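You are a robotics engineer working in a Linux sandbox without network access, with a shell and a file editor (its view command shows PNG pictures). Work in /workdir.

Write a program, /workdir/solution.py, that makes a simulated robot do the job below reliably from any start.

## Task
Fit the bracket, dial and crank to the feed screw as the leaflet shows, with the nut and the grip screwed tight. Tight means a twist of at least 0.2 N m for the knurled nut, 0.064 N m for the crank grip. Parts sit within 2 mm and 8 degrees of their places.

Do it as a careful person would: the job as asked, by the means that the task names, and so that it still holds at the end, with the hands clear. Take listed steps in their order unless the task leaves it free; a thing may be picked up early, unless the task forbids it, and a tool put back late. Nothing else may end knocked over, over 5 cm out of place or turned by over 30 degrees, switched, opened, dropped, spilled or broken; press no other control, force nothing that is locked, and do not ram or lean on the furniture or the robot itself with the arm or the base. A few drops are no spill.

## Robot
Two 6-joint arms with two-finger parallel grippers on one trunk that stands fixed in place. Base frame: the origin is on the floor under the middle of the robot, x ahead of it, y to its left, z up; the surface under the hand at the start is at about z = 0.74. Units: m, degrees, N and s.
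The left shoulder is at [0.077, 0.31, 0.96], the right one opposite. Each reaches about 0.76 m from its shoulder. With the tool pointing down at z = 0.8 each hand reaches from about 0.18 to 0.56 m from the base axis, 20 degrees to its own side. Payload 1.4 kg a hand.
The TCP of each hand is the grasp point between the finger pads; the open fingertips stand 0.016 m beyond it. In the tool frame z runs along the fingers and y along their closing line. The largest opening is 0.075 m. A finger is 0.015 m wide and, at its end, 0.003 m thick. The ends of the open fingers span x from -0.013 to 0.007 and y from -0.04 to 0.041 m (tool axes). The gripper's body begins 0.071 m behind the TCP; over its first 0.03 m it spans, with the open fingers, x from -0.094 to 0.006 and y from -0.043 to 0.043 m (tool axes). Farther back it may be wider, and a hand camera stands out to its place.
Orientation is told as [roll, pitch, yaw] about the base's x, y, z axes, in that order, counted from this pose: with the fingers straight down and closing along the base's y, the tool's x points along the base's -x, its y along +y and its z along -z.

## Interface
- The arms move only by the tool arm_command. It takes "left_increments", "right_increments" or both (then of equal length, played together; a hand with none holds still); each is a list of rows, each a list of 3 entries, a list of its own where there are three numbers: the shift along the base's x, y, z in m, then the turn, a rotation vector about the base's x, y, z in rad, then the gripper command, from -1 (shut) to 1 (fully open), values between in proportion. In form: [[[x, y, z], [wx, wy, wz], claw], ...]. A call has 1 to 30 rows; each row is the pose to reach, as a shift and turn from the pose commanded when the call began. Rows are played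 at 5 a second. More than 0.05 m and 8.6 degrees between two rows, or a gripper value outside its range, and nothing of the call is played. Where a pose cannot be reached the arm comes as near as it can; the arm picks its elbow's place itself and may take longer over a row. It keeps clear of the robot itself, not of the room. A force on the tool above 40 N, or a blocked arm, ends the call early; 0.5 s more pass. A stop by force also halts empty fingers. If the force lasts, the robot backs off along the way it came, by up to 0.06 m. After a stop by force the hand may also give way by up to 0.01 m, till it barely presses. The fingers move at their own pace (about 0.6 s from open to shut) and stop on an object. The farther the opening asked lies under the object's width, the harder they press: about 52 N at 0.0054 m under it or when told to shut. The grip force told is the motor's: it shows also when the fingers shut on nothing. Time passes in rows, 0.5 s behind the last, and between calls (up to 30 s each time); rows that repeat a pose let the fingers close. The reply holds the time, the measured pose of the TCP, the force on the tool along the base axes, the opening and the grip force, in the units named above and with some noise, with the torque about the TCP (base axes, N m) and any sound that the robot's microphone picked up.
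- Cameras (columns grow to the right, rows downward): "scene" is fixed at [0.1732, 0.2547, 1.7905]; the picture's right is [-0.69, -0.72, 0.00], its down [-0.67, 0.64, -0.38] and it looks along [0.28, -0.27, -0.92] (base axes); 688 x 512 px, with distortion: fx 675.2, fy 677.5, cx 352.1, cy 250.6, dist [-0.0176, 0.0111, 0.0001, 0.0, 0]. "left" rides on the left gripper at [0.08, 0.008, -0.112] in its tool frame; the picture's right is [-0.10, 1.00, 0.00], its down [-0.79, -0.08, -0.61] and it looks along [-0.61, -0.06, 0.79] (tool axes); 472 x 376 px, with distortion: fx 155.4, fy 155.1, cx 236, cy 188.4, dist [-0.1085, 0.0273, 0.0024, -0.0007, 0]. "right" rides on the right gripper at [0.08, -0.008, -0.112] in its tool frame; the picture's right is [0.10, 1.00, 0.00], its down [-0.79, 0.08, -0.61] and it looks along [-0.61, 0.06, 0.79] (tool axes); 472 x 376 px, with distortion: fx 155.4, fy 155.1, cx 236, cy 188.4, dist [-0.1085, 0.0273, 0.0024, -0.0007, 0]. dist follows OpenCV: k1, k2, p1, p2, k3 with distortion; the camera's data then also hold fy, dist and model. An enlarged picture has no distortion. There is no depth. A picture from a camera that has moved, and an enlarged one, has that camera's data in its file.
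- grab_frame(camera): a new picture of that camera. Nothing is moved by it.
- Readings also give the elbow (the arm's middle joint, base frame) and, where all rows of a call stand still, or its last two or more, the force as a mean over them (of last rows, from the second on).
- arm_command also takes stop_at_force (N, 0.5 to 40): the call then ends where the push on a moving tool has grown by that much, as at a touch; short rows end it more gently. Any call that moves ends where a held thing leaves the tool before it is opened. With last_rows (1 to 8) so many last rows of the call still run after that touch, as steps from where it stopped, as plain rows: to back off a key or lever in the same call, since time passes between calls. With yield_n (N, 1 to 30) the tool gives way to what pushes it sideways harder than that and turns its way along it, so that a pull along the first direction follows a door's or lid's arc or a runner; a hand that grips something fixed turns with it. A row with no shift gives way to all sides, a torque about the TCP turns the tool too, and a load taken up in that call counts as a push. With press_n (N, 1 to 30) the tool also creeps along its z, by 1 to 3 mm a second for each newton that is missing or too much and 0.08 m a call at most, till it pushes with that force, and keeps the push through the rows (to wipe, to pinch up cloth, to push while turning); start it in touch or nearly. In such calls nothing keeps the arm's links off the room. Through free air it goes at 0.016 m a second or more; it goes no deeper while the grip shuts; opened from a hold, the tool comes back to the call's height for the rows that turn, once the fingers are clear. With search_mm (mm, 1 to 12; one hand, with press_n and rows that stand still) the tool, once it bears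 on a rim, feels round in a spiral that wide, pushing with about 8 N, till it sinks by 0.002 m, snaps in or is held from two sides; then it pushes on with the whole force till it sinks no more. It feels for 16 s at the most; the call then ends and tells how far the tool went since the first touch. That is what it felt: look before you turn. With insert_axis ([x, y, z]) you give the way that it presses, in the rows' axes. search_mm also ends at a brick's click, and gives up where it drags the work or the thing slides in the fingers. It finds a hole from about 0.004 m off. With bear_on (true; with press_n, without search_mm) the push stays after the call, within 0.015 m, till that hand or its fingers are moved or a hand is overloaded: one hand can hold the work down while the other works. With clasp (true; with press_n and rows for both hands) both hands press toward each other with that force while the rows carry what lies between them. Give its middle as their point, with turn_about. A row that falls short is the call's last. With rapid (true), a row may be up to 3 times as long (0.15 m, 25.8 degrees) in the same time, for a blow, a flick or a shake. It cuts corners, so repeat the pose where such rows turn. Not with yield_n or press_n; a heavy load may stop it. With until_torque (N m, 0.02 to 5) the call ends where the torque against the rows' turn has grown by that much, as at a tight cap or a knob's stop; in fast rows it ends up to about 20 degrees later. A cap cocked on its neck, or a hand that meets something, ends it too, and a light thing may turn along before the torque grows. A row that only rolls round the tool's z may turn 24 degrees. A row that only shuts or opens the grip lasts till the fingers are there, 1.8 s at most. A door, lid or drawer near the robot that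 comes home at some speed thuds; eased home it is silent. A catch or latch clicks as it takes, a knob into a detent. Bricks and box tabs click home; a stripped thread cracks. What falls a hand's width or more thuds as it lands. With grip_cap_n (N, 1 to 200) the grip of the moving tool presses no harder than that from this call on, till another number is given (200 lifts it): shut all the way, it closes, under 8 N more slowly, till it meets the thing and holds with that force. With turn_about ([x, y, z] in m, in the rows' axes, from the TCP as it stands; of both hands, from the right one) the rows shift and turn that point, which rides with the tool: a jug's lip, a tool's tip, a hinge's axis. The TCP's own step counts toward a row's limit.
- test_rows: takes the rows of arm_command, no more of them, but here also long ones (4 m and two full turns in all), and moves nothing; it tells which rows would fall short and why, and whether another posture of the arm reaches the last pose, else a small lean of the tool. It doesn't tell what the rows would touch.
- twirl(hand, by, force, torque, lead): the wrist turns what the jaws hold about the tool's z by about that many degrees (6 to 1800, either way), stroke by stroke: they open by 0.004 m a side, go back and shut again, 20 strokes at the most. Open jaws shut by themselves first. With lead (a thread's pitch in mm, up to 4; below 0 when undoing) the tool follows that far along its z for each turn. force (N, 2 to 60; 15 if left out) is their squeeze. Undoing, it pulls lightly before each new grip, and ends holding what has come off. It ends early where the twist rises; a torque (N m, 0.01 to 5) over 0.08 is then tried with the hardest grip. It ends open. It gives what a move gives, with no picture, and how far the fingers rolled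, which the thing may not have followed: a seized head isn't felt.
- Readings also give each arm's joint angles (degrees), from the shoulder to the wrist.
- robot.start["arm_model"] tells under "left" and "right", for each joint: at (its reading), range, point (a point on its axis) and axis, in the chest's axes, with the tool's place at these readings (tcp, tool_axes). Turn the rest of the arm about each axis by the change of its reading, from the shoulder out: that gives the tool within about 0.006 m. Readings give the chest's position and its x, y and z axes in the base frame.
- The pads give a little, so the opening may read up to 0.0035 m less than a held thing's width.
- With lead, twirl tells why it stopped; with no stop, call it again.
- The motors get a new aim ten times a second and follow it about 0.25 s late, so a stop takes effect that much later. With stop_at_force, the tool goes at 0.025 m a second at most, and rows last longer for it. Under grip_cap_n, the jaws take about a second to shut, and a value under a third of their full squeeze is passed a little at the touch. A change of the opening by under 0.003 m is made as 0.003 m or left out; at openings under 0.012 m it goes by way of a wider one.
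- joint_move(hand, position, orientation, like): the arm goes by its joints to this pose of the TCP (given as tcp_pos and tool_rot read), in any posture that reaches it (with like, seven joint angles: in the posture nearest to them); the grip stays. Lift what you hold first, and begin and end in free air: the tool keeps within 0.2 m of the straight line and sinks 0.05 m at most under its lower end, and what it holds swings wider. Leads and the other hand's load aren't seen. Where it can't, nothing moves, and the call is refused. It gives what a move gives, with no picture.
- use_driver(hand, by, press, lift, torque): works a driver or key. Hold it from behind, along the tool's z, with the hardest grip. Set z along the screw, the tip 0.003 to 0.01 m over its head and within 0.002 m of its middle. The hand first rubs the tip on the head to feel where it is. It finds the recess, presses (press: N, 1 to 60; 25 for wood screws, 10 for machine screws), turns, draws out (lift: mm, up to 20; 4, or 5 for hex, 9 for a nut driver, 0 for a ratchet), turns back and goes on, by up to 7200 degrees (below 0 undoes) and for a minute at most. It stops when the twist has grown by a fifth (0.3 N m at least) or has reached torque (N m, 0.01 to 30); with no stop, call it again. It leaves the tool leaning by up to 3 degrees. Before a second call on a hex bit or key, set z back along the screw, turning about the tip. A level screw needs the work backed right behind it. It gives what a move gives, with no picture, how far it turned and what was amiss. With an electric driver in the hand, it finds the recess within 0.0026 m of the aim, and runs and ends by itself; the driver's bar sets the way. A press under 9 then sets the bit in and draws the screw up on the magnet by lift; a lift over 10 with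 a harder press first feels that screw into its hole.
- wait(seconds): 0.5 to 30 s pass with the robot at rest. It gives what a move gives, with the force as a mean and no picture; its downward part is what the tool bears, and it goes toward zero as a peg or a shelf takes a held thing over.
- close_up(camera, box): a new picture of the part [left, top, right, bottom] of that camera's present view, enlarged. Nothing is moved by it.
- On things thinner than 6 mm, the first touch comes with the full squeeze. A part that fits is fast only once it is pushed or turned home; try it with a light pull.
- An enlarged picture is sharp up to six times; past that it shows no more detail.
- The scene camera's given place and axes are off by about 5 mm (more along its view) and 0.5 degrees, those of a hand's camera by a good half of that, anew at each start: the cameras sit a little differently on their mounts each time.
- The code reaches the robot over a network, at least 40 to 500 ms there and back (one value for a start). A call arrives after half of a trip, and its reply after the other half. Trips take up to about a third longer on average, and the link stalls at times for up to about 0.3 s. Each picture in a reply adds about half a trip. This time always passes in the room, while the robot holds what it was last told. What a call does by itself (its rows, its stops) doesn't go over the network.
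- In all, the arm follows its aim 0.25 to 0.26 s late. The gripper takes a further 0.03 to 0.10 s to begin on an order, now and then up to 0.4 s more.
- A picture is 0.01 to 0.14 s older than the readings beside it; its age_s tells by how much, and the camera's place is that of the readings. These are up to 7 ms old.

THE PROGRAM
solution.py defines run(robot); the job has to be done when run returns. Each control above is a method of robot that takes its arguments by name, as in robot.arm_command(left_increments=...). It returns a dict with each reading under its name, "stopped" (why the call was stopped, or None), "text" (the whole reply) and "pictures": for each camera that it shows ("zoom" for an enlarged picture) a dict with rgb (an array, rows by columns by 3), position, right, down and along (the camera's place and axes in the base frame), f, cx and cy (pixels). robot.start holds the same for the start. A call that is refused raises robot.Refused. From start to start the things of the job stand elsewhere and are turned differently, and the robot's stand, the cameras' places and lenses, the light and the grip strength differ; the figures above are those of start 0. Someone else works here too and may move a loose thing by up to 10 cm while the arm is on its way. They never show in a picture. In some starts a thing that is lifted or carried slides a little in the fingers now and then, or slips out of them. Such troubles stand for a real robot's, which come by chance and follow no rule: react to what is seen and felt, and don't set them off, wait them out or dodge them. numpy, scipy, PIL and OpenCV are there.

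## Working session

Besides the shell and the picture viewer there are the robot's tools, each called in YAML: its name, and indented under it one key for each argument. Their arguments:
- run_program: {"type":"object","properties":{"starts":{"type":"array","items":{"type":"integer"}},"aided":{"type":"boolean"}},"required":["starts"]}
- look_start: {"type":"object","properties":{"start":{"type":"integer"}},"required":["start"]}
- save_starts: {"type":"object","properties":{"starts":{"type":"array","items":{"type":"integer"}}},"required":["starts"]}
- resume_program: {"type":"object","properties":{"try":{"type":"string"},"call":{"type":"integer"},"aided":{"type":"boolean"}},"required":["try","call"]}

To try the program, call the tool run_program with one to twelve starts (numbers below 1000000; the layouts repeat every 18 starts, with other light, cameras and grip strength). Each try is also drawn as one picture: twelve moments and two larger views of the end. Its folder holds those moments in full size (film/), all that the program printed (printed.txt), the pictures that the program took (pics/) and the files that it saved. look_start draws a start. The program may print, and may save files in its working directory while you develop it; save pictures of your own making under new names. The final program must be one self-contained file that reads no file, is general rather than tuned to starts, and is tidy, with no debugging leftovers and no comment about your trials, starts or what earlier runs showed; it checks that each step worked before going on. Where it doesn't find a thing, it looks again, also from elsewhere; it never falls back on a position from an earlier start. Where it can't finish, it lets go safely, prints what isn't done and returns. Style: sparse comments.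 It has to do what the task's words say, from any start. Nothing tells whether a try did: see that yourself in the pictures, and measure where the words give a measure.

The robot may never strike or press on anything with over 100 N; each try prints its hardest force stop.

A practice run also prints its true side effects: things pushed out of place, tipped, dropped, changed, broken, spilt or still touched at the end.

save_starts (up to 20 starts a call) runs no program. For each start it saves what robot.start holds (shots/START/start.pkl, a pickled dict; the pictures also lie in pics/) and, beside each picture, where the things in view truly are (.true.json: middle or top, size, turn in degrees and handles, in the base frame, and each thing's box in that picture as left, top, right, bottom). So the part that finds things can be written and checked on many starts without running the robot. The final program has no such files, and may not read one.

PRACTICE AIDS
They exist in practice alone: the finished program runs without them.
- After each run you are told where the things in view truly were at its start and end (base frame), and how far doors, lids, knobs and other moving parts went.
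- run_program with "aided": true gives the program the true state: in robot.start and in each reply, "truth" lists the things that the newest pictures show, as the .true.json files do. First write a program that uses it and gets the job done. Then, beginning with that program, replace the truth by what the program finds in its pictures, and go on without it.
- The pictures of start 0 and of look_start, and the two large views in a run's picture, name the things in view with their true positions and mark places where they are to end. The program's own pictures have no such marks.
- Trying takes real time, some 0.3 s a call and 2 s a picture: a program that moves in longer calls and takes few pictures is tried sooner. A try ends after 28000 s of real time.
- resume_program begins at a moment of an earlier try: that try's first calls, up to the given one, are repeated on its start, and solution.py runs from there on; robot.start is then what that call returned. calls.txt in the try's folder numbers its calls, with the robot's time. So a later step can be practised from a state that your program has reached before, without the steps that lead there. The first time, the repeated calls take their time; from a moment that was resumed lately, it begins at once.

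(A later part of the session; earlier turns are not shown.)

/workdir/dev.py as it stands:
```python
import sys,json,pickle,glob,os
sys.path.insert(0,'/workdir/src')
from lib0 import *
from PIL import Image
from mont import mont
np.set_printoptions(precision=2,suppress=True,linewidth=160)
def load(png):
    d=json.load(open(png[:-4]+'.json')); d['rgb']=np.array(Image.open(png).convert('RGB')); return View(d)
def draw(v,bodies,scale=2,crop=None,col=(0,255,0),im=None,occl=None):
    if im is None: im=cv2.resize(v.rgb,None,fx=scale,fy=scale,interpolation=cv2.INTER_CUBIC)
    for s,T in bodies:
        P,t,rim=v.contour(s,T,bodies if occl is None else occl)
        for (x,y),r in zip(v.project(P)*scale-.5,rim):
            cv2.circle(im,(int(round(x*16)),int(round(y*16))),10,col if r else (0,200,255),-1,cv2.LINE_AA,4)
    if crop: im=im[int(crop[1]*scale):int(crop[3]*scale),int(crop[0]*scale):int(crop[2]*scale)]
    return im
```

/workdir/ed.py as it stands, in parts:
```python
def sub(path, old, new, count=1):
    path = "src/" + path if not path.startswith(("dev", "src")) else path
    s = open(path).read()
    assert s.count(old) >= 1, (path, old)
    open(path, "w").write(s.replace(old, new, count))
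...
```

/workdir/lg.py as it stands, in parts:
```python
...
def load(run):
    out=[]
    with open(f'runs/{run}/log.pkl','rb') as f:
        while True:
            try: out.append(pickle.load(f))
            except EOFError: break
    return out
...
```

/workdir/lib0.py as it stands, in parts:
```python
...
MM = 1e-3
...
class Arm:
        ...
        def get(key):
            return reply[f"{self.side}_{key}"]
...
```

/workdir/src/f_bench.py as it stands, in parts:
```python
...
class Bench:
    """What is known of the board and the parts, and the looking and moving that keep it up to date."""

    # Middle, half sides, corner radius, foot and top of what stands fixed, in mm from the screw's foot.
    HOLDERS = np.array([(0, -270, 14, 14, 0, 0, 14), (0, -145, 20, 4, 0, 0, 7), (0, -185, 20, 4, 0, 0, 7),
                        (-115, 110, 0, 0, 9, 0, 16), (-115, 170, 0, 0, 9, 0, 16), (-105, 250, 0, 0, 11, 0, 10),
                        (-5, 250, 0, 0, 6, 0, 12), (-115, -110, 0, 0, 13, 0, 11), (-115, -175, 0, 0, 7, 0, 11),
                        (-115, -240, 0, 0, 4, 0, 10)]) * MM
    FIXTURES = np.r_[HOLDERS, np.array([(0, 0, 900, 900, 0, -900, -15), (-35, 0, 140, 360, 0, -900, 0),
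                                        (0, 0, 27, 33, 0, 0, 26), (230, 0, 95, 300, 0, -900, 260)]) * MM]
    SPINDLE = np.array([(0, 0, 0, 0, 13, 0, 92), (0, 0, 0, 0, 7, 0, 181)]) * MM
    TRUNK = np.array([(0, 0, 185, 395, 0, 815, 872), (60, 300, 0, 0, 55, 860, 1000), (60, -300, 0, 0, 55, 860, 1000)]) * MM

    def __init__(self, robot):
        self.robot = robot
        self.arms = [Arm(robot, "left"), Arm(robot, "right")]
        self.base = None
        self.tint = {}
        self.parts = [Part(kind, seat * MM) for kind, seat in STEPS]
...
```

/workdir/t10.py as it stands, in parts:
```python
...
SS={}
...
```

```bash
cd /workdir && sed -n 301,600p src/h_work.py
```

```text
        points = np.r_[part.corners(0.006), [mouth, np.r_[mouth[:2], min(mouth[2], part.pose[2, 3]) - 0.025]]]
        views = self.sights([arm, self.other(arm)], part, points)
        stack = [(SCREW, self.base), *(p.body for p in self.parts if p.fitted)]
        seen = self.find_held(arm, part, views, 3, pivots, stack)
        truth(self, TRUE[part.kind])
        if not seen and not self.threaded(part):
            raise Trouble(f"the {part.kind.name} can't be made out over its place")
        return norm((gap(part.pose, self.seat(part)) - before)[:3])

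    def find_standing(self, part, views, fall=0.0):
        """Measures a part that stands on the screw and may have fallen by up to `fall`. False if it isn't seen."""
        kind, others = part.kind, self.landmarks() + self.bodies(part)

        def attempt(guesses, reach, shift, z, tilt):
            return locate(views, kind.shape, guesses, reach, spread(shift, z, tilt, 4 if kind.period else 0), others)

        pose, support = attempt([raised(part.pose, -d) @ frame(R=rot_z(turn)) for d in np.linspace(0, fall, int(fall / 0.004) + 1)
                                 for turn in (range(-9, 10, 2) if kind.period else [0])], 0.004, 0.7, 3, 2)
        if support < 0.75:
            seated = attempt([self.seat(part, yaw_of(inv(self.base) @ pose))], 0, 0.7, 0.7, 2)
            cocked = attempt([nudge(pose, np.r_[0, 0, 0, rot_z(way)[:, 0] * lean])
                              for way in range(0, 360, 45) for lean in (0.07, 0.14)], 0.004, 2, 3, 3)
            note("  first, seated, cocked", support, seated[1], cocked[1])
            pose, support = max((pose, support), seated, (cocked[0], cocked[1] - 0.08), key=lambda f: f[1])
        note("inspect", kind.name, support, gap(pose, self.seat(part)), views=views, bodies=[(kind.shape, pose)])
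        truth(self, TRUE[kind])
        if support > 0.52:
            part.pose = pose
        return support > 0.52

    def inspect(self, part, arms, fall=0.0):
        views = self.sights(arms, part, np.r_[part.corners(0.008), part.corners(0.008) - UP * fall])
        return self.find_standing(part, views, fall)

    def release_height(self, arm, yaw):
        """How low the held part's foot can go before it or the fingertips meet something."""
        part = arm.load
        if part.kind in THREADS:
            return entry(part) - 5.5 * MM
        if part.kind is CRANK and abs(wrap(yaw + 90)) > 10:
            return 0.1645
        x, y, z = apply(inv(arm.held), FINGER_CORNER)
        aside = np.hypot(np.hypot(x, y) / MM, part.kind.width / 2)
        under = [p.seat + top * MM for p in self.parts if p.fitted for _, r, top in p.kind.bulk if r > aside - 3]
        return max(part.seat, max(under, default=0) + MM - z) + 0.5 * MM

    def check_hold(self, arm, yaw):
        part = arm.load
        if self.place_ease(arm, part, [self.seat(part, yaw) @ inv(arm.held)])[0] < -3:
            raise Trouble(f"the {part.kind.name} has shifted too far in the fingers")

    def lower(self, arm, yaw):
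        """Takes the held part down to where it can be let go, backing off and measuring anew where it catches."""
        part, top = arm.load, entry(arm.load) + 0.006
        narrows = 0.158 if part.kind in (DIAL, FIBRE) else 0.171    # just over where the bore becomes a close fit

        def go(height, shift=(0, 0), **options):
            pose = nudge(self.seat(part, yaw), np.r_[shift, height - part.seat, 0, 0, 0])
            return self.glide(arm, pose @ inv(arm.held), **options)

        # A touch from above drives the soft hand forward, so the aim is a little short.
        shifts = np.array([(-0.6, 0), (-0.6, 0), (-1.4, 0), (0.3, 0), (-0.6, 0.8), (-0.6, -0.8)]) * MM
        for tries, shift in enumerate(shifts @ rot_z(heading_of(arm.pose))[:2, :2].T):
            start = min(top, part.pose[2, 3] - BOARD_TOP + 0.011 * (tries > 0))
            for _ in range(3):
                self.check_hold(arm, yaw)
                go(start, shift, within=MM, clear=start > entry(part) + 0.004)
                if self.gauge(arm, 0.05 if start > entry(part) else 0.02) < 1.5 * MM:
                    break
            low = self.release_height(arm, yaw)
            for height in [narrows, low] if low + 0.004 < narrows < start - 0.004 else [low]:
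                go(height, shift, within=1.5 * MM)
                self.gauge(arm, 0)
                aside = norm(gap(part.pose, self.seat(part))[:2])
                foot = part.pose[2, 3] - BOARD_TOP
                slack = 0.02 if foot < 0.146 else 0.003     # on the plain shaft it slides the last bit by itself
                if foot > height + slack or height == low and aside > 0.002:
                    note("BLOCKED", foot, height, aside * 1e3)
                    break
                if height > low and aside > 0.0013:
                    go(height, shift)
            else:
                return
        raise Trouble(f"the {part.kind.name} won't go down")

    def bring(self, arm, target):
        """Takes the held part to its place and as far down as the fingers can go. Returns its turn there."""
        part, yaw = arm.load, yaw_of(inv(self.base) @ target)
        threaded = self.threaded(part)
        height = part.pose[2, 3] - BOARD_TOP + MM if threaded else entry(part) + 0.02

        def tool(z, turn=yaw):
            return raised(self.seat(part, turn), z - part.seat) @ inv(arm.held)

        self.check_hold(arm, yaw)
        if threaded:
            now = yaw_of(inv(self.base) @ part.pose)
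            yaw = now + wrap(yaw - now) if part.kind.period else now
            path = [tool(height, turn) for turn in np.linspace(now, yaw, 8)]
        else:
            self.travel(arm, tool(height))
            self.look(arm)
            path = [tool(height)]
        self.watch(arm, [*path[::-1], tool((height + part.seat) / 2, yaw), tool(part.seat, yaw)],
                   raised(self.seat(part), entry(part) - part.seat)[:3, 3])
        if threaded:
            arm.follow(path, 0.01, 0.06)
        self.gauge(arm, 0.05)
        self.lower(arm, yaw)
        return yaw

    def try_thread(self, arm):
        """Whether the held grip meets a thread in the crank; from the crank's wrong face it sinks right in."""
        grip, crank = arm.load, self.crank
        yaws = self.sweep(arm, grip, inv(arm.held))
        if len(yaws) < 8:
            raise Trouble("the grip can't be turned in this hold")
        yaw = self.bring(arm, self.seat(grip, yaws[-3]))
        self.glide(arm, raised(self.seat(grip, yaw), -0.004) @ inv(arm.held), 0.003)
        self.gauge(arm, 0)
        x, y, z = apply(inv(crank.pose), grip.pose[:3, 3])
        note("PROBE", np.array([x - THROW, y, z]), arm.force / 1e3)
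        arm.swing([raised(self.seat(grip, yaw + s * (yaws[0] - yaw)), (4 + 4 * s) * MM) @ inv(arm.held)
                   for s in np.linspace(0, 1, 20)], hold=1)
        truth(self, "grip")
        self.lift_off(arm)
        truth(self, "crank arm")
        if np.hypot(x - THROW, y) > 0.003 or z > 0.009:
            raise Trouble("the grip didn't go into the crank")
        return z > grip.seat - crank.seat + 0.002

    def slide_on(self, arm, target):
        part, yaw = arm.load, self.bring(arm, target)
        if part.kind in THREADS:
            self.start_thread(arm, yaw)
        self.release(arm, 0.2 - (part.pose[2, 3] - BOARD_TOP) if part.kind is not GRIP else 0.035)
        self.check_seat(part, [arm] if part.kind in THREADS else self.arms)

    def check_seat(self, part, arms):
        seat = self.seat(part, yaw_of(inv(self.base) @ part.pose))
        part.pose = raised(seat, part.pose[2, 3] - seat[2, 3])
        if not self.inspect(part, arms, 0 if part.kind in THREADS else max(0, part.pose[2, 3] - seat[2, 3])):
            raise Lost(f"the {part.kind.name} isn't seen on the screw")
        yaw, off = yaw_of(inv(self.base) @ part.pose), gap(part.pose, seat)
        askew = part.kind.period and abs(wrap(yaw + 90, part.kind.period)) > 8
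        cocked = tilt_of(part.pose) > (7 if part.kind in (CRANK, WASHER) else 4)
        if part.kind not in THREADS and max(norm(off[:2]), abs(off[2])) < 0.002 and not askew and not cocked:
            part.pose, part.fitted = self.seat(part, yaw), True

    def start_thread(self, arm, yaw):
        """Gives the held part a first bit of a turn, so that it stands when let go."""
        part, G = arm.load, inv(arm.held)
        self.park(self.other(arm))
        yaws = self.sweep(arm, part, G)
        turn = float(np.clip(wrap(yaw - yaws[-1] - 90) + 90, 5, 70)) if len(yaws) else 5
        height = self.release_height(arm, yaw) - part.seat
        poses = [raised(self.seat(part, yaw - t), height - THREADS[part.kind].lead * t / 180) @ G for t in np.linspace(0, turn, 12)]
        arm.swing(poses, hold=1)
        note("start thread", turn, "M", arm.moment, arm.force / 1e3)
        self.let_go(arm)
        arm.swing([raised(T, 0.002) for T in poses[::-1]], hold=1)
        truth(self, TRUE[part.kind])

    def sight_foot(self, arc, part, yaw):
        """By how much the part stands off where the arc has it."""
        arm, foot = arc.arm, arc.foot(yaw)
        arm.held = inv(arm.pose) @ frame(foot, self.base[:3, :3])
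        return part.pose[:3, 3] - foot if self.in_hand(arm, part, 0) else np.zeros(3)

    def feel_out(self, part):
        """Takes the open fingers round a part once, noting where it shows and what the bare turn takes."""
        arm, G, yaws = self.plan_strokes(part)
        note("strokes", arm.side, tilt_of(G @ frame(R=TOOL_DOWN)), yaws[0], yaws[-1])
        self.park(self.other(arm))
        height = part.pose[2, 3] - BOARD_TOP - part.seat
        room = arm.room([raised(self.seat(part, yaw) @ G, height + 0.035) for yaw in yaws])
        door = yaws[np.argmax(np.minimum(room, 6) - 0.01 * np.arange(len(yaws)))]
        part.pose = raised(self.seat(part, door), height)
        self.approach(arm, part, G)
        arc = Arc(arm, G, self.base, yaws, door, part.pose[:3, 3])
        arm.jaws((gape(part.kind) + 6) * MM)
        for i, yaw in enumerate(arc.stops):
            arc.turn(yaw)
            arc.idle[i] = arc.twist()
            arc.feet[i:] += self.sight_foot(arc, part, yaw)
            note(" dry", yaw, arc.idle[i], apply(inv(self.base), arc.feet[i]))
        return arc

    def stroke(self, arc, part):
        """Grips the part and turns it till the arc ends or it resists. Returns the last twist, and the stops passed."""
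        arm, kind, thread = arc.arm, part.kind, THREADS[part.kind]
        arc.turn(arc.stops[0], lift=0.003)
        arc.feet += 0.6 * np.clip(self.sight_foot(arc, part, arc.yaw), -0.003, 0.003)
        arm.trim(arc.tool(arc.yaw))
        arm.jaws(0, grip_cap_n=thread.squeeze)
        if abs(arm.width / MM - kind.width) > 4:
            raise Trouble(f"the fingers missed the {kind.name}")
        for i, yaw in enumerate(arc.stops[1:], 1):
            sink = thread.lead * (arc.yaw - yaw) / 360
            stopped = arc.turn(yaw, sink=sink)
            twist = arc.twist() - arc.idle[i]
            note("  piece", i, "twist", twist, "w", arm.width * 1e3, gap(arc.tool(yaw), arm.pose), arm.force / 1e3, stopped)
            if stopped or twist > 0.05 + 0.4 * thread.tight:
                arc.feet += UP * sink
                break
        arm.jaws((gape(kind) + 6) * MM)
        return twist, i

    def screw_down(self, part):
        """Turns a part home stroke by stroke, till it resists again and again with the twist asked."""
        kind, thread = part.kind, THREADS[part.kind]
        arc = self.feel_out(part)
        twists = []
        for _ in range(int(0.014 / thread.lead * 360 / np.ptp(arc.stops))):
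            twist, passed = self.stroke(arc, part)
            truth(self, TRUE[kind])
            twists = [*twists, twist] if passed == 1 else []
            if len(twists) >= 4:
                break
        arc.turn(arc.door, lift=0.003)
        part.pose = raised(self.seat(part), arc.feet[:, 2].mean() - BOARD_TOP - part.seat)
        seen = self.inspect(part, [arc.arm])
        self.release(arc.arm, 0.035)
        note("twists", twists)
        if not seen or part.pose[2, 3] - BOARD_TOP - part.seat > 0.0018 or max(twists, default=0) < thread.tight:
            raise Trouble(f"the {kind.name} isn't tight yet")
        part.pose, part.fitted = self.seat(part), True

    def find_handle(self, arm):
        """Measures the turn of the crank with its grip on. False if it isn't seen."""
        crank, grip = self.crank, self.parts[-1]
        whole = Group([(CRANK.shape, np.eye(4)), (GRIP.shape, frame([THROW, 0, grip.seat - crank.seat]))])
        views = self.sights([arm], crank, np.r_[crank.corners(0.006), grip.corners(0.006)])
        others = self.landmarks() + [p.body for p in self.parts if p not in (crank, grip)]
        pose, support = max((locate(views, whole, [self.seat(crank, yaw)], 0, spread(0.4, 0.4, 0.3, 3), others)
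                             for yaw in range(-99, -83, 3)), key=lambda f: f[1])
        note("handle", support, gap(pose, self.seat(crank)), views=views, bodies=[(whole, pose)])
        if support > 0.5:
            crank.pose = self.seat(crank, yaw_of(inv(self.base) @ pose))
        return support > 0.5

    def centre_crank(self):
        """Tightening drags the crank through its play on the square; this pushes it back by its grip."""
        crank, grip = self.crank, self.parts[-1]
        forward = self.base[:3, 0]

        def miss():
            return np.radians(-90 - yaw_of(inv(self.base) @ crank.pose)) * THROW

        if miss() < 1.2 * MM:
            return
        arm, G, yaws = self.plan_strokes(grip)
        room = np.minimum(*(arm.room([nudge(self.seat(grip, yaw) @ G, np.r_[shift, 0, 0, 0]) for yaw in yaws])
                            for shift in (UP * 0.035, forward * 0.035)))
        yaw = yaws[np.argmax(np.minimum(room, 5) + 3 * np.abs(np.sin(np.radians(yaws))))]
        grip.pose = self.seat(grip, yaw)
        self.approach(arm, grip, G)
        for excess in np.minimum(np.arange(0.016, 0.052, 0.004), 0.032):
            seen = self.find_handle(arm)
            note("centre", excess, miss() * 1e3)
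            truth(self, "grip")
            if not seen or miss() < 1.2 * MM:
                break
            grip.pose = self.seat(grip, yaw)
            arm.trim(grip.pose @ G)
            arm.jaws(0, grip_cap_n=THREADS[GRIP].squeeze)
            start, way = arm.command, miss()
            shifts = np.r_[np.linspace(0, way + excess, 10), np.linspace(way + excess, way, 4)]
            arm.play([nudge(start, np.r_[forward * shift, 0, 0, 0]) for shift in shifts], hold=1)
            arm.jaws((gape(GRIP) + 6) * MM)
        self.release(arm, 0.035)
```

```bash
cd /workdir && cat src/c_parts.py | cut -c1-170 && cat devnote.py && cat t10.py && cat clean.py
```

```text
def hull_of(*circles):
    a = np.arange(40) * np.pi / 20
    points = np.concatenate([np.c_[x + r * np.cos(a), r * np.sin(a)] for x, r in circles])
    return points[ConvexHull(points).vertices]


def washer(radius, height, bore, edge):
    return Shape().lathe([(bore, 0), (radius - edge, 0), (radius, edge), (radius, height - edge),
                          (radius - edge, height), (bore, height), (bore, 0)])


def bracket():
    s = Shape(2).lathe([(0, 8), (22, 8), (22, 19.3), (21.3, 20), (13.7, 20), (13.7, 16)], solid=False)
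    s.lathe([(14.7, 16), (6.35, 16), (6.35, 0)]).prism(hull_of((0, 23), (30.2, 8.9), (-30.2, 8.9)), 0, 8)
    for x in (30.2, -30.2):
        s.lathe([(4.4, 8), (3.4, 8), (3.4, 0)], at=(x, 0))
    return s.block([(*p, z) for p in hull_of((0, 22)) for z in (8, 16)])


def crank():
    s = Shape().prism(hull_of((-13.4, 12.3), (44, 9.05)), 0, 12).box(-4.6, 4.6, -4.6, 4.6, 0, 12, hole=True)
    return s.lathe([(4.5, 12), (3.5, 12), (3.5, 0)], at=(THROW / MM, 0))


def board():
    s = Shape(6).box(-175, 105, -360, 360, -15, 0, foot=False)
    s.step = 2
    s.box(-14, 14, -284, -256, 0, 14)
    for sy in (1, -1):
        s.box(-26.4, 26.4, *sorted((sy * 22.4, sy * 32.4)), 0, 22)
        for sx in (1, -1):
            s.box(*sorted((sx * 16.4, sx * 26.4)), *sorted((sy * 6, sy * 22.4)), 0, 22)
    return s


def screw():
    s = Shape(2).box(-16, 16, -22, 22, 0, 26)
    s.step = 1
    s.lathe([(0, 26), (7.8, 26), (7.8, 86), (13, 86), (13, 92), (6, 92), (6, 149.6), (4.2, 150.6)])
    s.box(-4.15, 4.15, -4.15, 4.15, 150.6, 163).step = 0.6
    return s.lathe([(0, 163), (3.8, 163), (3.8, 178.3), (3.05, 181), (0, 181)])


@lru_cache(None)
def hand(opening):
    """What a hand hides, for an opening in mm."""
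    s = Shape()
    for side in (1, -1):
        s.block([(x, side * (opening / 2 + y), z) for x, y, z in
                 [(8, -1, 16.5), (-6, -1, 16.5), (8, 3.5, 16.5), (-6, 3.5, 16.5),
                  (8, -1, -34), (-55, -1, -34), (8, 18, -34), (-55, 10, -34)]])
        s.block([(x, side * (opening / 2 + y), z) for x, y, z in
                 [(8, -1, -34), (-55, -1, -34), (8, 18, -34), (-55, 10, -34)]
                 + [(x, y, z) for x in (9, -96) for y in (-1, 28) for z in (-46, -62)]])
    s.block([(x, y, z) for x in (10, -97) for y in (-50, 50) for z in (-55, -88)])
    return s.block([(x, y, z) for x in (-13, -80) for y in (-34, 34) for z in (-88, -240)])


@lru_cache(None)
def fingertips(opening):
    """The fingers' outline as their own camera sees it."""
    s = Shape(1)
    for side in (1, -1):
        points = [(x, side * (opening / 2 + y), z) for x, y, z in
                  [(7, 13.45, -28), (7, 6.94, -12.41), (7, 2.29, 13.5), (7, 1.79, 14.4), (7, 1.15, 14.4), (5, 0, 16),
                   (-4.77, 0, 16), (-15.19, 0, 5), (-25.29, 0, -10), (-32.07, 0, -25)]]
            s.line(a, b, UP, -UP)
    return s


@lru_cache(None)
def hand_balls(opening):
    """Balls (x, y, z, radius with some room) that fill a hand."""
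    balls = [(-45, 0, z, 38) for z in (-100, -130, -165, -200)] + [(87, 0, -119, 21)]
    balls += [(x, 0, -118, 10) for x in (0, 20, 40, 60)]
    balls += [(x, y, -71, 18) for x in (-4, -30, -56, -82) for y in (-34, -11, 11, 34)]
    for side in (1, -1):
        balls += [(x, side * (opening / 2 + y), z, r) for x, y, z, r in
                  [(4.5, 2, 13.5, 2.5), (-3, 2, 13, 3), (3, 3, 4, 5), (-9, 2, 4, 5), (1, 5, -8, 8), (-17, 3, -8, 8),
                   (0, 8, -23, 10), (-28, 4, -23, 10), (-2, 15, -44, 14), (-40, 14, -44, 14), (-78, 14, -52, 16)]]
    return np.array(balls) * MM


@dataclass(frozen=True, eq=False)
class Kind:
    """A sort of part. Lengths in mm, from the middle of its foot."""
    name: str
    shape: Shape
    height: float
    width: float            # between the fingers
    hold: float             # how high the fingers' lowest corner goes
    bulk: tuple             # upright cylinders that hold it: x, radius, top
    face: tuple             # inner and outer radius of its top
    colour: tuple           # red and blue over green, and brightness: logs, against the board's
    period: float = 0       # the turn after which it looks the same; 0 where it is round
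    flange: float = 0       # between the fingers when it is upside down, where that is much more


@dataclass(frozen=True)
class Thread:
    lead: float
    tight: float            # the twist asked for, N m
    squeeze: float          # N


THROW = 44.3 * MM
BOARD, SCREW = board(), screw()
RACE = Kind("thrust race", washer(13, 9, 6.6, 0.5), 9, 26, 3, ((0, 13, 9),), (7, 12), (-0.08, 0.26, -0.07))
BRACKET = Kind("bracket", bracket(), 20, 44, 10.7, ((0, 23, 20), (27, 13, 8), (-27, 13, 8)), (15, 21), (-0.1, 0.13, 0.14), 180)
HUB = Kind("hub", Shape().lathe([(6.35, 0), (19, 0), (19, 3.1), (18.2, 3.9), (11, 3.9), (11, 25), (10, 26), (6.35, 26),
                                 (6.35, 0)]), 26, 22, 9, ((0, 19, 4), (0, 11, 26)), (7, 10), (0.08, -0.28, -0.45),
           flange=38)
DIAL = Kind("dial", washer(25.1, 18, 11.6, 1), 18, 50.4, 4, ((0, 25.2, 18),), (13, 24), (-0.08, 0.26, -0.07))
FIBRE = Kind("fibre washer", washer(17.1, 4, 11.5, 0.65), 4, 34.2, -1, ((0, 17, 4),), (12, 16.5), (0.48, 0.05, -0.52))
CRANK = Kind("crank", crank(), 12, 22, -2.5, ((-13, 12.3, 12), (6, 12, 12), (25, 11, 12), (44, 9, 12)), (6, 11),
             (-0.06, 0.26, -0.11), 360)
WASHER = Kind("black washer", washer(11, 4, 4.3, 0.7), 4, 22, -1.5, ((0, 11, 4),), (5, 10), (-0.04, 0.17, -0.9))
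NUT = Kind("nut", Shape(1.2).lathe([(4.2, 0), (6.9, 0), (6.9, 3), (12.2, 3), (13.3, 4.5), (13.3, 13.5), (12.2, 15), (4.7, 15),
                                    (4.7, 0)], hidden=(2,)), 15, 26, 4, ((0, 13.3, 15),), (5.5, 12), (0.08, -0.33, -0.33))
GRIP = Kind("grip", Shape(1).lathe([(0, 0), (1.6, 0), (2.7, 1), (2.7, 10), (6.5, 10), (6.5, 14), (6, 14), (8.1, 20.7), (8.9, 38.2),
                                    (8.5, 51.7), (6, 56.7), (0, 58)], hidden=(2, 3, 6, 7, 8, 9)),
            58, 17.6, 24, ((0, 9, 58),), (0, 7), (-0.02, 0.11, -1.03))
KINDS = [RACE, BRACKET, HUB, DIAL, FIBRE, CRANK, WASHER, NUT, GRIP]
STEPS = [(RACE, 92), (BRACKET, 101), (RACE, 117), (HUB, 126), (DIAL, 130), (FIBRE, 148), (CRANK, 152), (WASHER, 164),
         (NUT, 168), (GRIP, 154)]
RACKED = {RACE, FIBRE, CRANK, WASHER, GRIP}
THREADS = {NUT: Thread(1.25 * MM, 0.2, 200), GRIP: Thread(1.0 * MM, 0.064, 25)}
# The tilts at which a part can lie and has another outline than upright.
RESTS = {NUT: (180, 90), GRIP: (88,), HUB: (180, 110), RACE: (90,), DIAL: (90,), BRACKET: (180,)}
BOARD_TOP = 0.755
FINGER_CORNER = np.array([6.3, 0, 15.4]) * MM
PAD = np.array([1, 0, 10]) * MM


def lowest(kind, pose):
    return apply(pose, kind.shape.edges[:, 0])[:, 2].min()


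def overturned(kind):
    return frame(UP * kind.height * MM, rot([np.pi, 0, 0]))


def nearest_rest(kind, pose):
    return min((0, 180, *RESTS.get(kind, ())), key=lambda t: abs(t - tilt_of(pose)))


def resting(kind, point, yaw, tilt):
    """A part on the floor at that point, its top tilted toward the heading yaw."""
    R = rot_z(yaw) @ rot([0, np.radians(tilt), 0])
    return frame(point - np.r_[R[:2, 2] * kind.height * MM / 2, lowest(kind, frame(R=R))], R)


import pickle, os, time
_count = [0]
def _fmt(a):
    if isinstance(a, (float, np.floating)): return f"{a:.3f}" if abs(a) < 10 else f"{a:.1f}"
    if isinstance(a, np.ndarray) and a.shape == (6,): return "[" + " ".join(f"{x:.1f}" for x in np.r_[a[:3] * 1e3, np.degrees(a[3:])]) + "]"
    if isinstance(a, np.ndarray) and a.ndim == 1: return "[" + " ".join(f"{x * 1e3:.1f}" for x in a) + "]"
    if isinstance(a, (list, tuple)): return "(" + " ".join(map(_fmt, a)) + ")"
    return str(a)
_log = open("notes.txt", "w") if "runs" in os.getcwd() else None
def note(*args, view=None, bodies=(), views=None):
    tags = []
    for v in (views or ([view] if view is not None else [])):
        _count[0] += 1
        im = cv2.resize(v.rgb, None, fx=1.5, fy=1.5, interpolation=cv2.INTER_CUBIC)
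        for s, T in bodies:
            for x, y in v.project(v.contour(s, T, bodies)[0]) * 1.5 - .5:
                cv2.circle(im, (int(round(x * 16)), int(round(y * 16))), 11, (0, 255, 0), -1, cv2.LINE_AA, 4)
        if _log:
            os.makedirs("dbg", exist_ok=True)
            cv2.imwrite(f"dbg/{_count[0]:03d}.jpg", im[::-1, ::-1, ::-1])
        tags.append(f"#{_count[0]}")
    print(f"{time.process_time():.0f}s", *map(_fmt, args), *tags, file=_log, flush=True)


_rec = open("log.pkl", "wb") if _log else None
def record(*row):
    if _rec:
        pickle.dump(row, _rec); _rec.flush()
_locate, _play = locate, Arm.play
def locate(views, shape, guesses, reach, spread, others=(), hinge=None, least=0.3):
    out = _locate(views, shape, guesses, reach, spread, others, hinge, least)
    if _rec:
        import sys
        names = {id(k.shape): k.name for k in KINDS} | {id(BOARD): "BOARD", id(SCREW): "SCREW"} | {id(hand(o)): o for o in range(0, 80)}
        nm = lambda bs: [(names.get(id(s)), T) for s, T in bs]
        for v in views:
            if not hasattr(v, "uid"):
                v.uid = _uid[0] = _uid[0] + 1
                record("view", v.uid, cv2.imencode(".jpg", v.rgb, [1, 97, cv2.IMWRITE_JPEG_SAMPLING_FACTOR, cv2.IMWRITE_JPEG_SAMPLING_FACTOR_444])[1], v.f, v.c, v.dist, v.read)
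        record("locate", _count[0], [sys._getframe(i).f_code.co_name for i in (1, 2, 3)], [(v.uid, v.T, nm(v.covers)) for v in views], names.get(id(shape)), list(guesses), reach, spread, nm(others), hinge, least, out)
    return out
_uid = [0]
def _logged_play(self, reads, hold=0, first=None, **options):
    import sys
    before = self.command, self.read, getattr(self.robot, "t", 0)
    try:
        return _play(self, reads, hold, first, **options)
    finally:
        record("play", _count[0], sys._getframe(1).f_code.co_name, self.side, before, list(reads), hold, first, self.command, self.read, getattr(self.robot, "t", 0), self.force, self.moment, self.width, self.load and self.load.kind.name)
Arm.play = _logged_play
Chain.__getstate__ = lambda self: {k: v for k, v in self.__dict__.items() if k != "table"}


class Counted:
    def __init__(self, robot, n=0):
        self._r, self.n, self.start, self.Refused, self.truth, self.t = robot, n, robot.start, robot.Refused, {}, 0
    def __getattr__(self, name):
        f = getattr(self._r, name)
        def call(**kw):
            self.n += 1
            r = f(**kw)
            self.last = r
            self.t = r.get("time", self.t)
            if r.get("truth"):
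                self.truth = r["truth"]
            if r.get("stopped"): note("STOPPED", self.n, r["stopped"])
            for k, v in r.items():
                if "out of reach" in k: note("SHORT", self.n, k[:5], v)
            for line in r.get("text", "").splitlines():
                if not (line.startswith(("left_", "right_", "time", "chest", "truth", "picture")) or "joints allow" in line or "out of reach" in line or line.startswith(("stopped", "taken", "stops so far")) or "of its own" in line): note("TEXT", self.n, line[:200])
            return r
        return call
def _names():
    return {id(v): k for k, v in globals().items() if isinstance(v, (type, Kind, Shape)) and not k.startswith("_") and getattr(v, "__module__", __name__) == __name__}
def checkpoint(job, name):
    names = _names()
    class P(pickle.Pickler):
        def persistent_id(self, o):
            return "robot" if o is job.robot else names.get(id(o))
    with open(f"state_{name}.pkl", "wb") as f:
        pickle.dump(job.robot.n, f); P(f).dump(job)
    note("CHECKPOINT", name, "call", job.robot.n, "t", job.robot.t)
def restore(robot, path):
    class U(pickle.Unpickler):
        def persistent_load(self, k):
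            return rb if k == "robot" else globals()[k]
    with open(path, "rb") as f:
        n = pickle.load(f); rb = Counted(robot, n) if robot else None
        return U(f).load()
def truth(job, word):
    th = job.robot.truth
    th = th.get("things", []) if isinstance(th, dict) else th
    scr = [t for t in th if t["name"] == "feed screw board"]
    o = np.array([scr[0]["centre"][0] + .035, scr[0]["centre"][1], .755]) if scr else np.zeros(3)
    extra = []
    for t in th:
        if word == "grip" and t["name"] in ("feed screw", "screw bracket", "crank arm", "knurled nut"): extra.append(f"{t['name'][-5:]} {t['yaw']}")
        if word in t["name"] and "board" not in t["name"] and not (word == "race" and abs(t["centre"][0] - o[0] + .115) < .001 and t["centre"][2] < .767):
            note("   TRUE", t["name"], np.array(t["centre"]) - o, "foot/top", np.array(t["foot_top_z"]) - .755, "tilt", t["tilt"], "yaw", t["yaw"])
    if extra: note("   YAWS", *extra)
TRUE = {RACE: "race", BRACKET: "bracket", HUB: "hub", DIAL: "graduated", FIBRE: "fibre", CRANK: "crank arm", WASHER: "black", NUT: "nut", GRIP: "grip"}
_troubles = [0]
def raise_in_dev(job):
    _troubles[0] += 1
    if _troubles[0] > 9: raise SystemExit("too many troubles")
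from dev import *
from t8 import names
import time
SS={}
for ks,v in {(0,4):(.48,-.085),(1,):(.48,.115),(2,6,7,13):(.53,-.035),(3,11):(.53,-.085),(5,):(.58,.015),(8,17):(.48,.015),(9,):(.53,.115),(10,):(.58,-.085),(12,):(.48,-.035),(14,):(.48,.065),(15,):(.53,.015),(16,):(.53,.065)}.items():
    for k in ks: SS[k]=v
class Rb: pass
def bench(s,cls=Planner):
    rb=Rb();rb.start=pickle.load(open(f'shots/{s}/start.pkl','rb'));b=cls(rb);tr={}
    for f in glob.glob('shots/*/pics/*.true.json'):
        if int(f.split('/')[1])%18==s%18:
            for t in json.load(open(f))['things']: tr[t['name'],round(t['centre'][1],2)]=t
    tr=list(tr.values());
    b.base=frame([*SS[s%18],.755])
    hold={RACE:[(-.115,.11,.007),(-.115,.17,.007)],FIBRE:[(-.115,-.11,.007)],WASHER:[(-.115,-.175,.007)],CRANK:[(0,-.1485,.007)],GRIP:[(0,-.27,.004)]}
    for p in b.parts:
        if p.kind in hold: p.pose=b.base@frame(hold[p.kind].pop(0),rot_z(-90));continue
        ts=[t for t in tr if names.get(t['name']) is p.kind]
        if not ts: print('no',p.kind.name);continue
        t=ts[0];R=rot([0,-np.radians(t['tilt']),0])@rot_z(t['yaw']);p.pose=frame(t['centre'],R)@frame([0,0,-p.kind.height/2e3])
    return b
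def txt(pl,pose):
    hd=lambda T:np.degrees(np.arctan2(T[1,1],T[0,1]))-90
    return f"{pl.arm.side[0]}{pl.merit:.0f} p{np.degrees(np.arccos(-pl.grasp[2,2])):.0f} {wrap(hd(pose@pl.grasp)):.0f}>{wrap(hd(pl.target@pl.grasp)):.0f} e{np.degrees(pl.arm.chain.solve([frame([*pl.target[:2,3],min(.942,pose[2,3]+.006) if pose[2,3]>.85 else .942],pl.target[:3,:3])@pl.grasp])[0][0,2]):.0f}/{np.degrees(pl.arm.chain.solve([pose@pl.grasp])[0][0,2]):.0f}"
if __name__=='__main__':
  for s in map(int,sys.argv[1:]) if sys.argv[1:] else range(18):
    b=bench(s);t0=time.time();out=[]
    for p in b.parts:
        if p.pose is None: continue
        if p.kind is NUT and s%18 in(1,10): p.pose=resting(NUT,np.r_[p.middle[:2],.74],0,180)
        pl=b.plan(p,p.pose);o=p.kind.name[:2].upper()+' '
        if not pl or pl.merit<1:
            f=b.plan_ferry(p)
            if f: o+='{'+txt(f,p.pose)+'}';p.pose=f.target;pl=b.plan(p,p.pose)
        if pl and p.kind is CRANK and abs(yaw_of(pl.target)+90)>5:
            o+='['+txt(pl,p.pose)+']';p.pose=raised(pl.target,.012);pl=b.plan(p,p.pose)
        if pl and p.kind in THREADS:
            sw=b.sweep(pl.arm,p,pl.grasp);a,G,ys=b.plan_strokes(p);o+=f'(first {wrap(yaw_of(pl.target)-sw[-1]-90)+90:.0f}; {a.side[0]}{tilt_of(G@frame(R=TOOL_DOWN)):.0f} {ys[0]:.0f}..{ys[-1]:.0f}) '
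        out.append(o+(txt(pl,p.pose) if pl else 'NONE'));p.pose=b.seat(p,-90);p.fitted=True
    print(s,'|'.join(out),f'{time.time()-t0:.0f}s',flush=True)
import ast,glob,re,sys
src=''.join(open(f).read() for f in sorted(glob.glob('src/[a-z]_*.py')))
drop=set()
for n in ast.walk(ast.parse(src)):
    if isinstance(n,ast.Expr) and isinstance(n.value,ast.Call) and getattr(n.value.func,'id','') in('note','truth','checkpoint','raise_in_dev'):
        drop|=set(range(n.lineno,n.end_lineno+1))
out=''.join(l for i,l in enumerate(src.splitlines(True),1) if i not in drop).replace('Counted(robot)','robot')
ast.parse(out);open(sys.argv[1],'w').write(out)
t=ast.parse(out)
for f in ast.walk(t):
    if isinstance(f,ast.FunctionDef):
        st={n.id for n in ast.walk(f) if isinstance(n,ast.Name) and isinstance(n.ctx,ast.Store)}|{a.arg for a in f.args.args}
        ld={n.id for n in ast.walk(f) if isinstance(n,ast.Name) and isinstance(n.ctx,ast.Load)}
        un=st-ld-{'_','self'}
        if un: print('unused',f.name,un)
names=[n.name for n in ast.walk(t) if isinstance(n,(ast.FunctionDef,ast.ClassDef))]+[x.id for n in t.body if isinstance(n,ast.Assign) for x in ast.walk(n.targets[0]) if isinstance(x,ast.Name)]+[a.asname or a.name for n in t.body if isinstance(n,(ast.Import,ast.ImportFrom)) for a in n.names]
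print('once',[n for n in names if len(re.findall(r'\b'+n+r'\b',out))<2])
print(len(out.splitlines()),'lines; long:',sum(len(l)>130 for l in out.splitlines()))
```

```bash
cd /workdir && python - <<'E'
import glob,json,numpy as np
from t10 import SS
seen={}
for f in sorted(glob.glob('shots/*/pics/*.true.json')):
    s=int(f.split('/')[1])
    for t in json.load(open(f))['things']:
        seen.setdefault(t['name'],{}).setdefault(s%18,t)
print(list(seen))
k=[n for n in seen if 'leaf' in n][0]
for l,t in sorted(seen[k].items()):
    print(l,np.round((np.array(t['centre'][:2])-SS[l])*1e3),t['yaw'],t['size'],t.get('tilt'))
E
ls runs/055_start109 runs/055_start109/film | head -40
```

```text
['thrust race', 'screw bracket', 'dial hub', 'graduated dial', 'fibre washer', 'crank arm', 'black washer', 'knurled nut', 'crank grip', 'feed screw', 'feed screw board', 'leaflet']
1 [246.  72.] -85.0 [0.42, 0.193, 0.265] 0
12 [225. -66.] -89.0 [0.42, 0.193, 0.265] 0
runs/055_start109:
calls.txt
dbg
film
film.png
log.pkl
notes.txt
pics
printed.txt
solution.py
state_p6_1.pkl
state_p6_10.pkl
state_p6_2.pkl
state_p6_3.pkl
state_p6_4.pkl
state_p6_5.pkl
state_p6_6.pkl
state_p6_7.pkl
state_p6_8.pkl
state_p6_9.pkl
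state_p9_1.pkl

runs/055_start109/film:
00_0s.png
01_33s.png
02_68s.png
03_118s.png
04_165s.png
05_236s.png
06_327s.png
07_451s.png
08_589s.png
09_733s.png
10_858s.png
11_981s.png
```

View /workdir/start0/pics/000_scene.png

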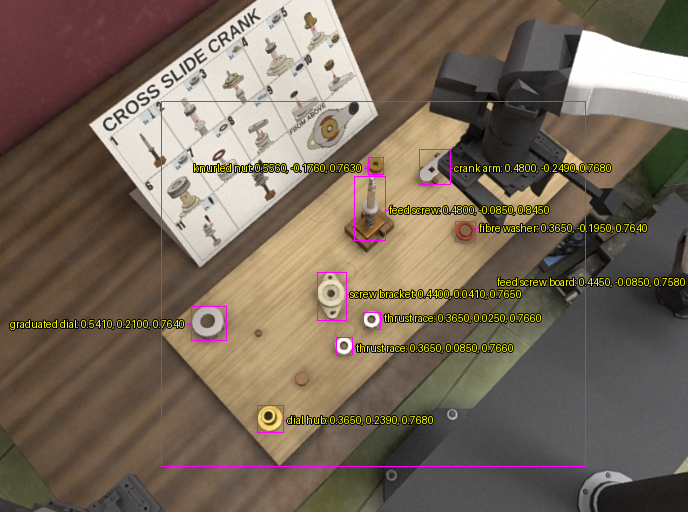

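```bash
cd /workdir && cp -r src src_v6 && python - <<'E'
from ed import *
sub('src/f_bench.py','''    FIXTURES = np.r_[HOLDERS, np.array([(0, 0, 900, 900, 0, -900, -15), (-35, 0, 140, 360, 0, -900, 0),
                                        (0, 0, 27, 33, 0, 0, 26), (230, 0, 95, 300, 0, -900, 260)]) * MM]
''','''    LEAFLET = np.array([(front + 60, 0, 60, 300, 0, -900, top)
                        for front, top in [(145, 10), (156, 45), (172, 95), (196, 165), (228, 255)]]) * MM
    FIXTURES = np.r_[HOLDERS, LEAFLET, np.array([(0, 0, 900, 900, 0, -900, -15), (-35, 0, 140, 360, 0, -900, 0),
                                                 (0, 0, 27, 33, 0, 0, 26)]) * MM]
''')
E
sh build.sh; cat dev.py | head -20; cat t50.py; nproc; cat src/e_scan.py | head -60
```

```text
import sys,json,pickle,glob,os
sys.path.insert(0,'/workdir/src')
from lib0 import *
from PIL import Image
from mont import mont
np.set_printoptions(precision=2,suppress=True,linewidth=160)
def load(png):
    d=json.load(open(png[:-4]+'.json')); d['rgb']=np.array(Image.open(png).convert('RGB')); return View(d)
def draw(v,bodies,scale=2,crop=None,col=(0,255,0),im=None,occl=None):
    if im is None: im=cv2.resize(v.rgb,None,fx=scale,fy=scale,interpolation=cv2.INTER_CUBIC)
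    for s,T in bodies:
        P,t,rim=v.contour(s,T,bodies if occl is None else occl)
        for (x,y),r in zip(v.project(P)*scale-.5,rim):
            cv2.circle(im,(int(round(x*16)),int(round(y*16))),10,col if r else (0,200,255),-1,cv2.LINE_AA,4)
    if crop: im=im[int(crop[1]*scale):int(crop[3]*scale),int(crop[0]*scale):int(crop[2]*scale)]
    return im
from t10 import *
for s in (0,):
  for kind in (BRACKET,HUB,DIAL,CRANK):
    for y in (0.2,-0.2):
        b=bench(s);p=next(p for p in b.parts if p.kind is kind)
        for q in b.parts:
            if q is not p and q.kind not in RACKED: q.pose=None
        t0=time.time()
        if kind is CRANK:
            for q in b.parts[:6]: q.pose=b.seat(q,-90);q.fitted=True
            p.pose=b.seat(p,-90);pl=b.plan(p,p.pose)
            if y<0: continue
            pl.arm.load,pl.arm.held=p,inv(pl.grasp)@overturned(CRANK)
        else:
            p.pose=resting(kind,apply(b.base,[-.06,y,0]),30,180)
            pk=b.picks(p)
            if not pk: print(kind.name,y,'no pick');continue
            pl=pk[0];pl.arm.load,pl.arm.held=p,inv(pl.grasp)
        t1=time.time()
        try:
            h=b.plan_handover(pl.arm)
            tk=h.target@h.grasp;gv=h.target@inv(pl.arm.held)
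            print(kind.name,y,pl.arm.side,round(pl.merit,1),'HO',round(h.merit,1),h.target[:3,3],'tilt',round(tilt_of(h.target)),'giver z',gv[:3,2].round(2),'taker z',tk[:3,2].round(2),'pitch',round(tilt_of(h.grasp@frame(R=TOOL_DOWN))),f'{t1-t0:.0f}s {time.time()-t1:.0f}s')
            h.arm.load,h.arm.held=p,inv(h.grasp);p.pose=h.target
            n=0
            for spot in b.free_spots(p)[:40]:
                n+=1
                if b.puts(h.arm,p,h.grasp,spot,[0]): print('   put ok at spot',n);break
            else: print('   NO PUT')
        except Trouble as e: print(kind.name,y,e)
2


def tints(rgb):
    r, g, b = np.moveaxis(np.log(rgb + 8), -1, 0)
    return np.stack([r - g, b - g, g], -1)


def likeness(rgb, tint, kind):
    red, blue, light = tint + kind.colour
    wanted = tints(np.minimum(np.exp(light + np.array([red, 0, blue])) - 8, 255))
    return np.exp(-0.5 * (((tints(rgb) - wanted) / [0.1, 0.12, 0.3]) ** 2).sum(-1))


def flatten(view, base, xs, ys, z):
    """The picture laid on a level grid of the frame `base`, and where it shows that plane."""
    P = apply(base, np.stack(np.broadcast_arrays(xs[None], ys[:, None], z), -1))
    coarse = P[::4, ::4]
    seen = view.clear(coarse.reshape(-1, 3)).reshape(coarse.shape[:2])
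    seen = cv2.resize(seen.astype(np.float32), P.shape[1::-1])
    return view.sample(view.project(P)), seen


def board_tint(view, base):
    """The board's colour in a picture; where it is overexposed, reckoned from the blue, which holds out longest."""
    img, seen = flatten(view, base, np.arange(-0.17, 0.1, 0.005), np.arange(-0.35, 0.35, 0.005), 0)
    if (seen > 0.9).sum() < 50:
        return None
    red, blue, light = np.median(tints(img[seen > 0.9]), axis=0)
    return np.array([red, blue, light] if red + light < np.log(258) else [0.13, -0.29, light + blue + 0.29])


def peaks(score, count, apart):
    score = score.copy()
    for _ in range(count):
        y, x = np.unravel_index(score.argmax(), score.shape)
        yield score[y, x], x, y
        cv2.circle(score, (int(x), int(y)), int(apart), -9.0, -1)


def scan(view, base, kind, count=4, step=1.25 * MM):
    """The likeliest places for a part on and round the board, as (score, pose)."""
    x0, y0, _ = apply(inv(base), view.eye)
    xs, ys = np.arange(x0 - 0.12, x0 + 0.42, step), np.arange(y0 - 0.3, y0 + 0.3, step)
    top = (kind.height + 3) * MM
    img, seen = flatten(view, base, xs, ys, top)
    tint = board_tint(view, base)
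    if tint is None:
        return []
    alike = likeness(img, tint, kind).astype(np.float32) * seen
    span = np.hypot(*np.mgrid[-20:21, -20:21]) * step / MM
    face = ((span >= kind.face[0]) & (span <= kind.face[1])).astype(np.float32)
    colour = cv2.filter2D(alike, -1, face / face.sum())
    field = edge_field(img, 0.7) * seen[..., None]
    P, tangent = kind.shape.contour(UP)
    upper = P[:, 2] > (kind.height - (7 if kind is GRIP else 1.2)) * MM
    turns = np.arange(0, 360, 6) if kind is CRANK else [0]
    edges = np.array([correlate(field, *stencil(P[upper] @ rot_z(turn)[:2].T / step + 0.5,
                                                np.cross(tangent[upper], UP) @ rot_z(turn)[:2].T),
                                np.zeros(2, int), np.array([len(xs), len(ys)]) - 1) for turn in turns])
    score = (edges.max(0) + 0.1) * (colour + 0.15)
```

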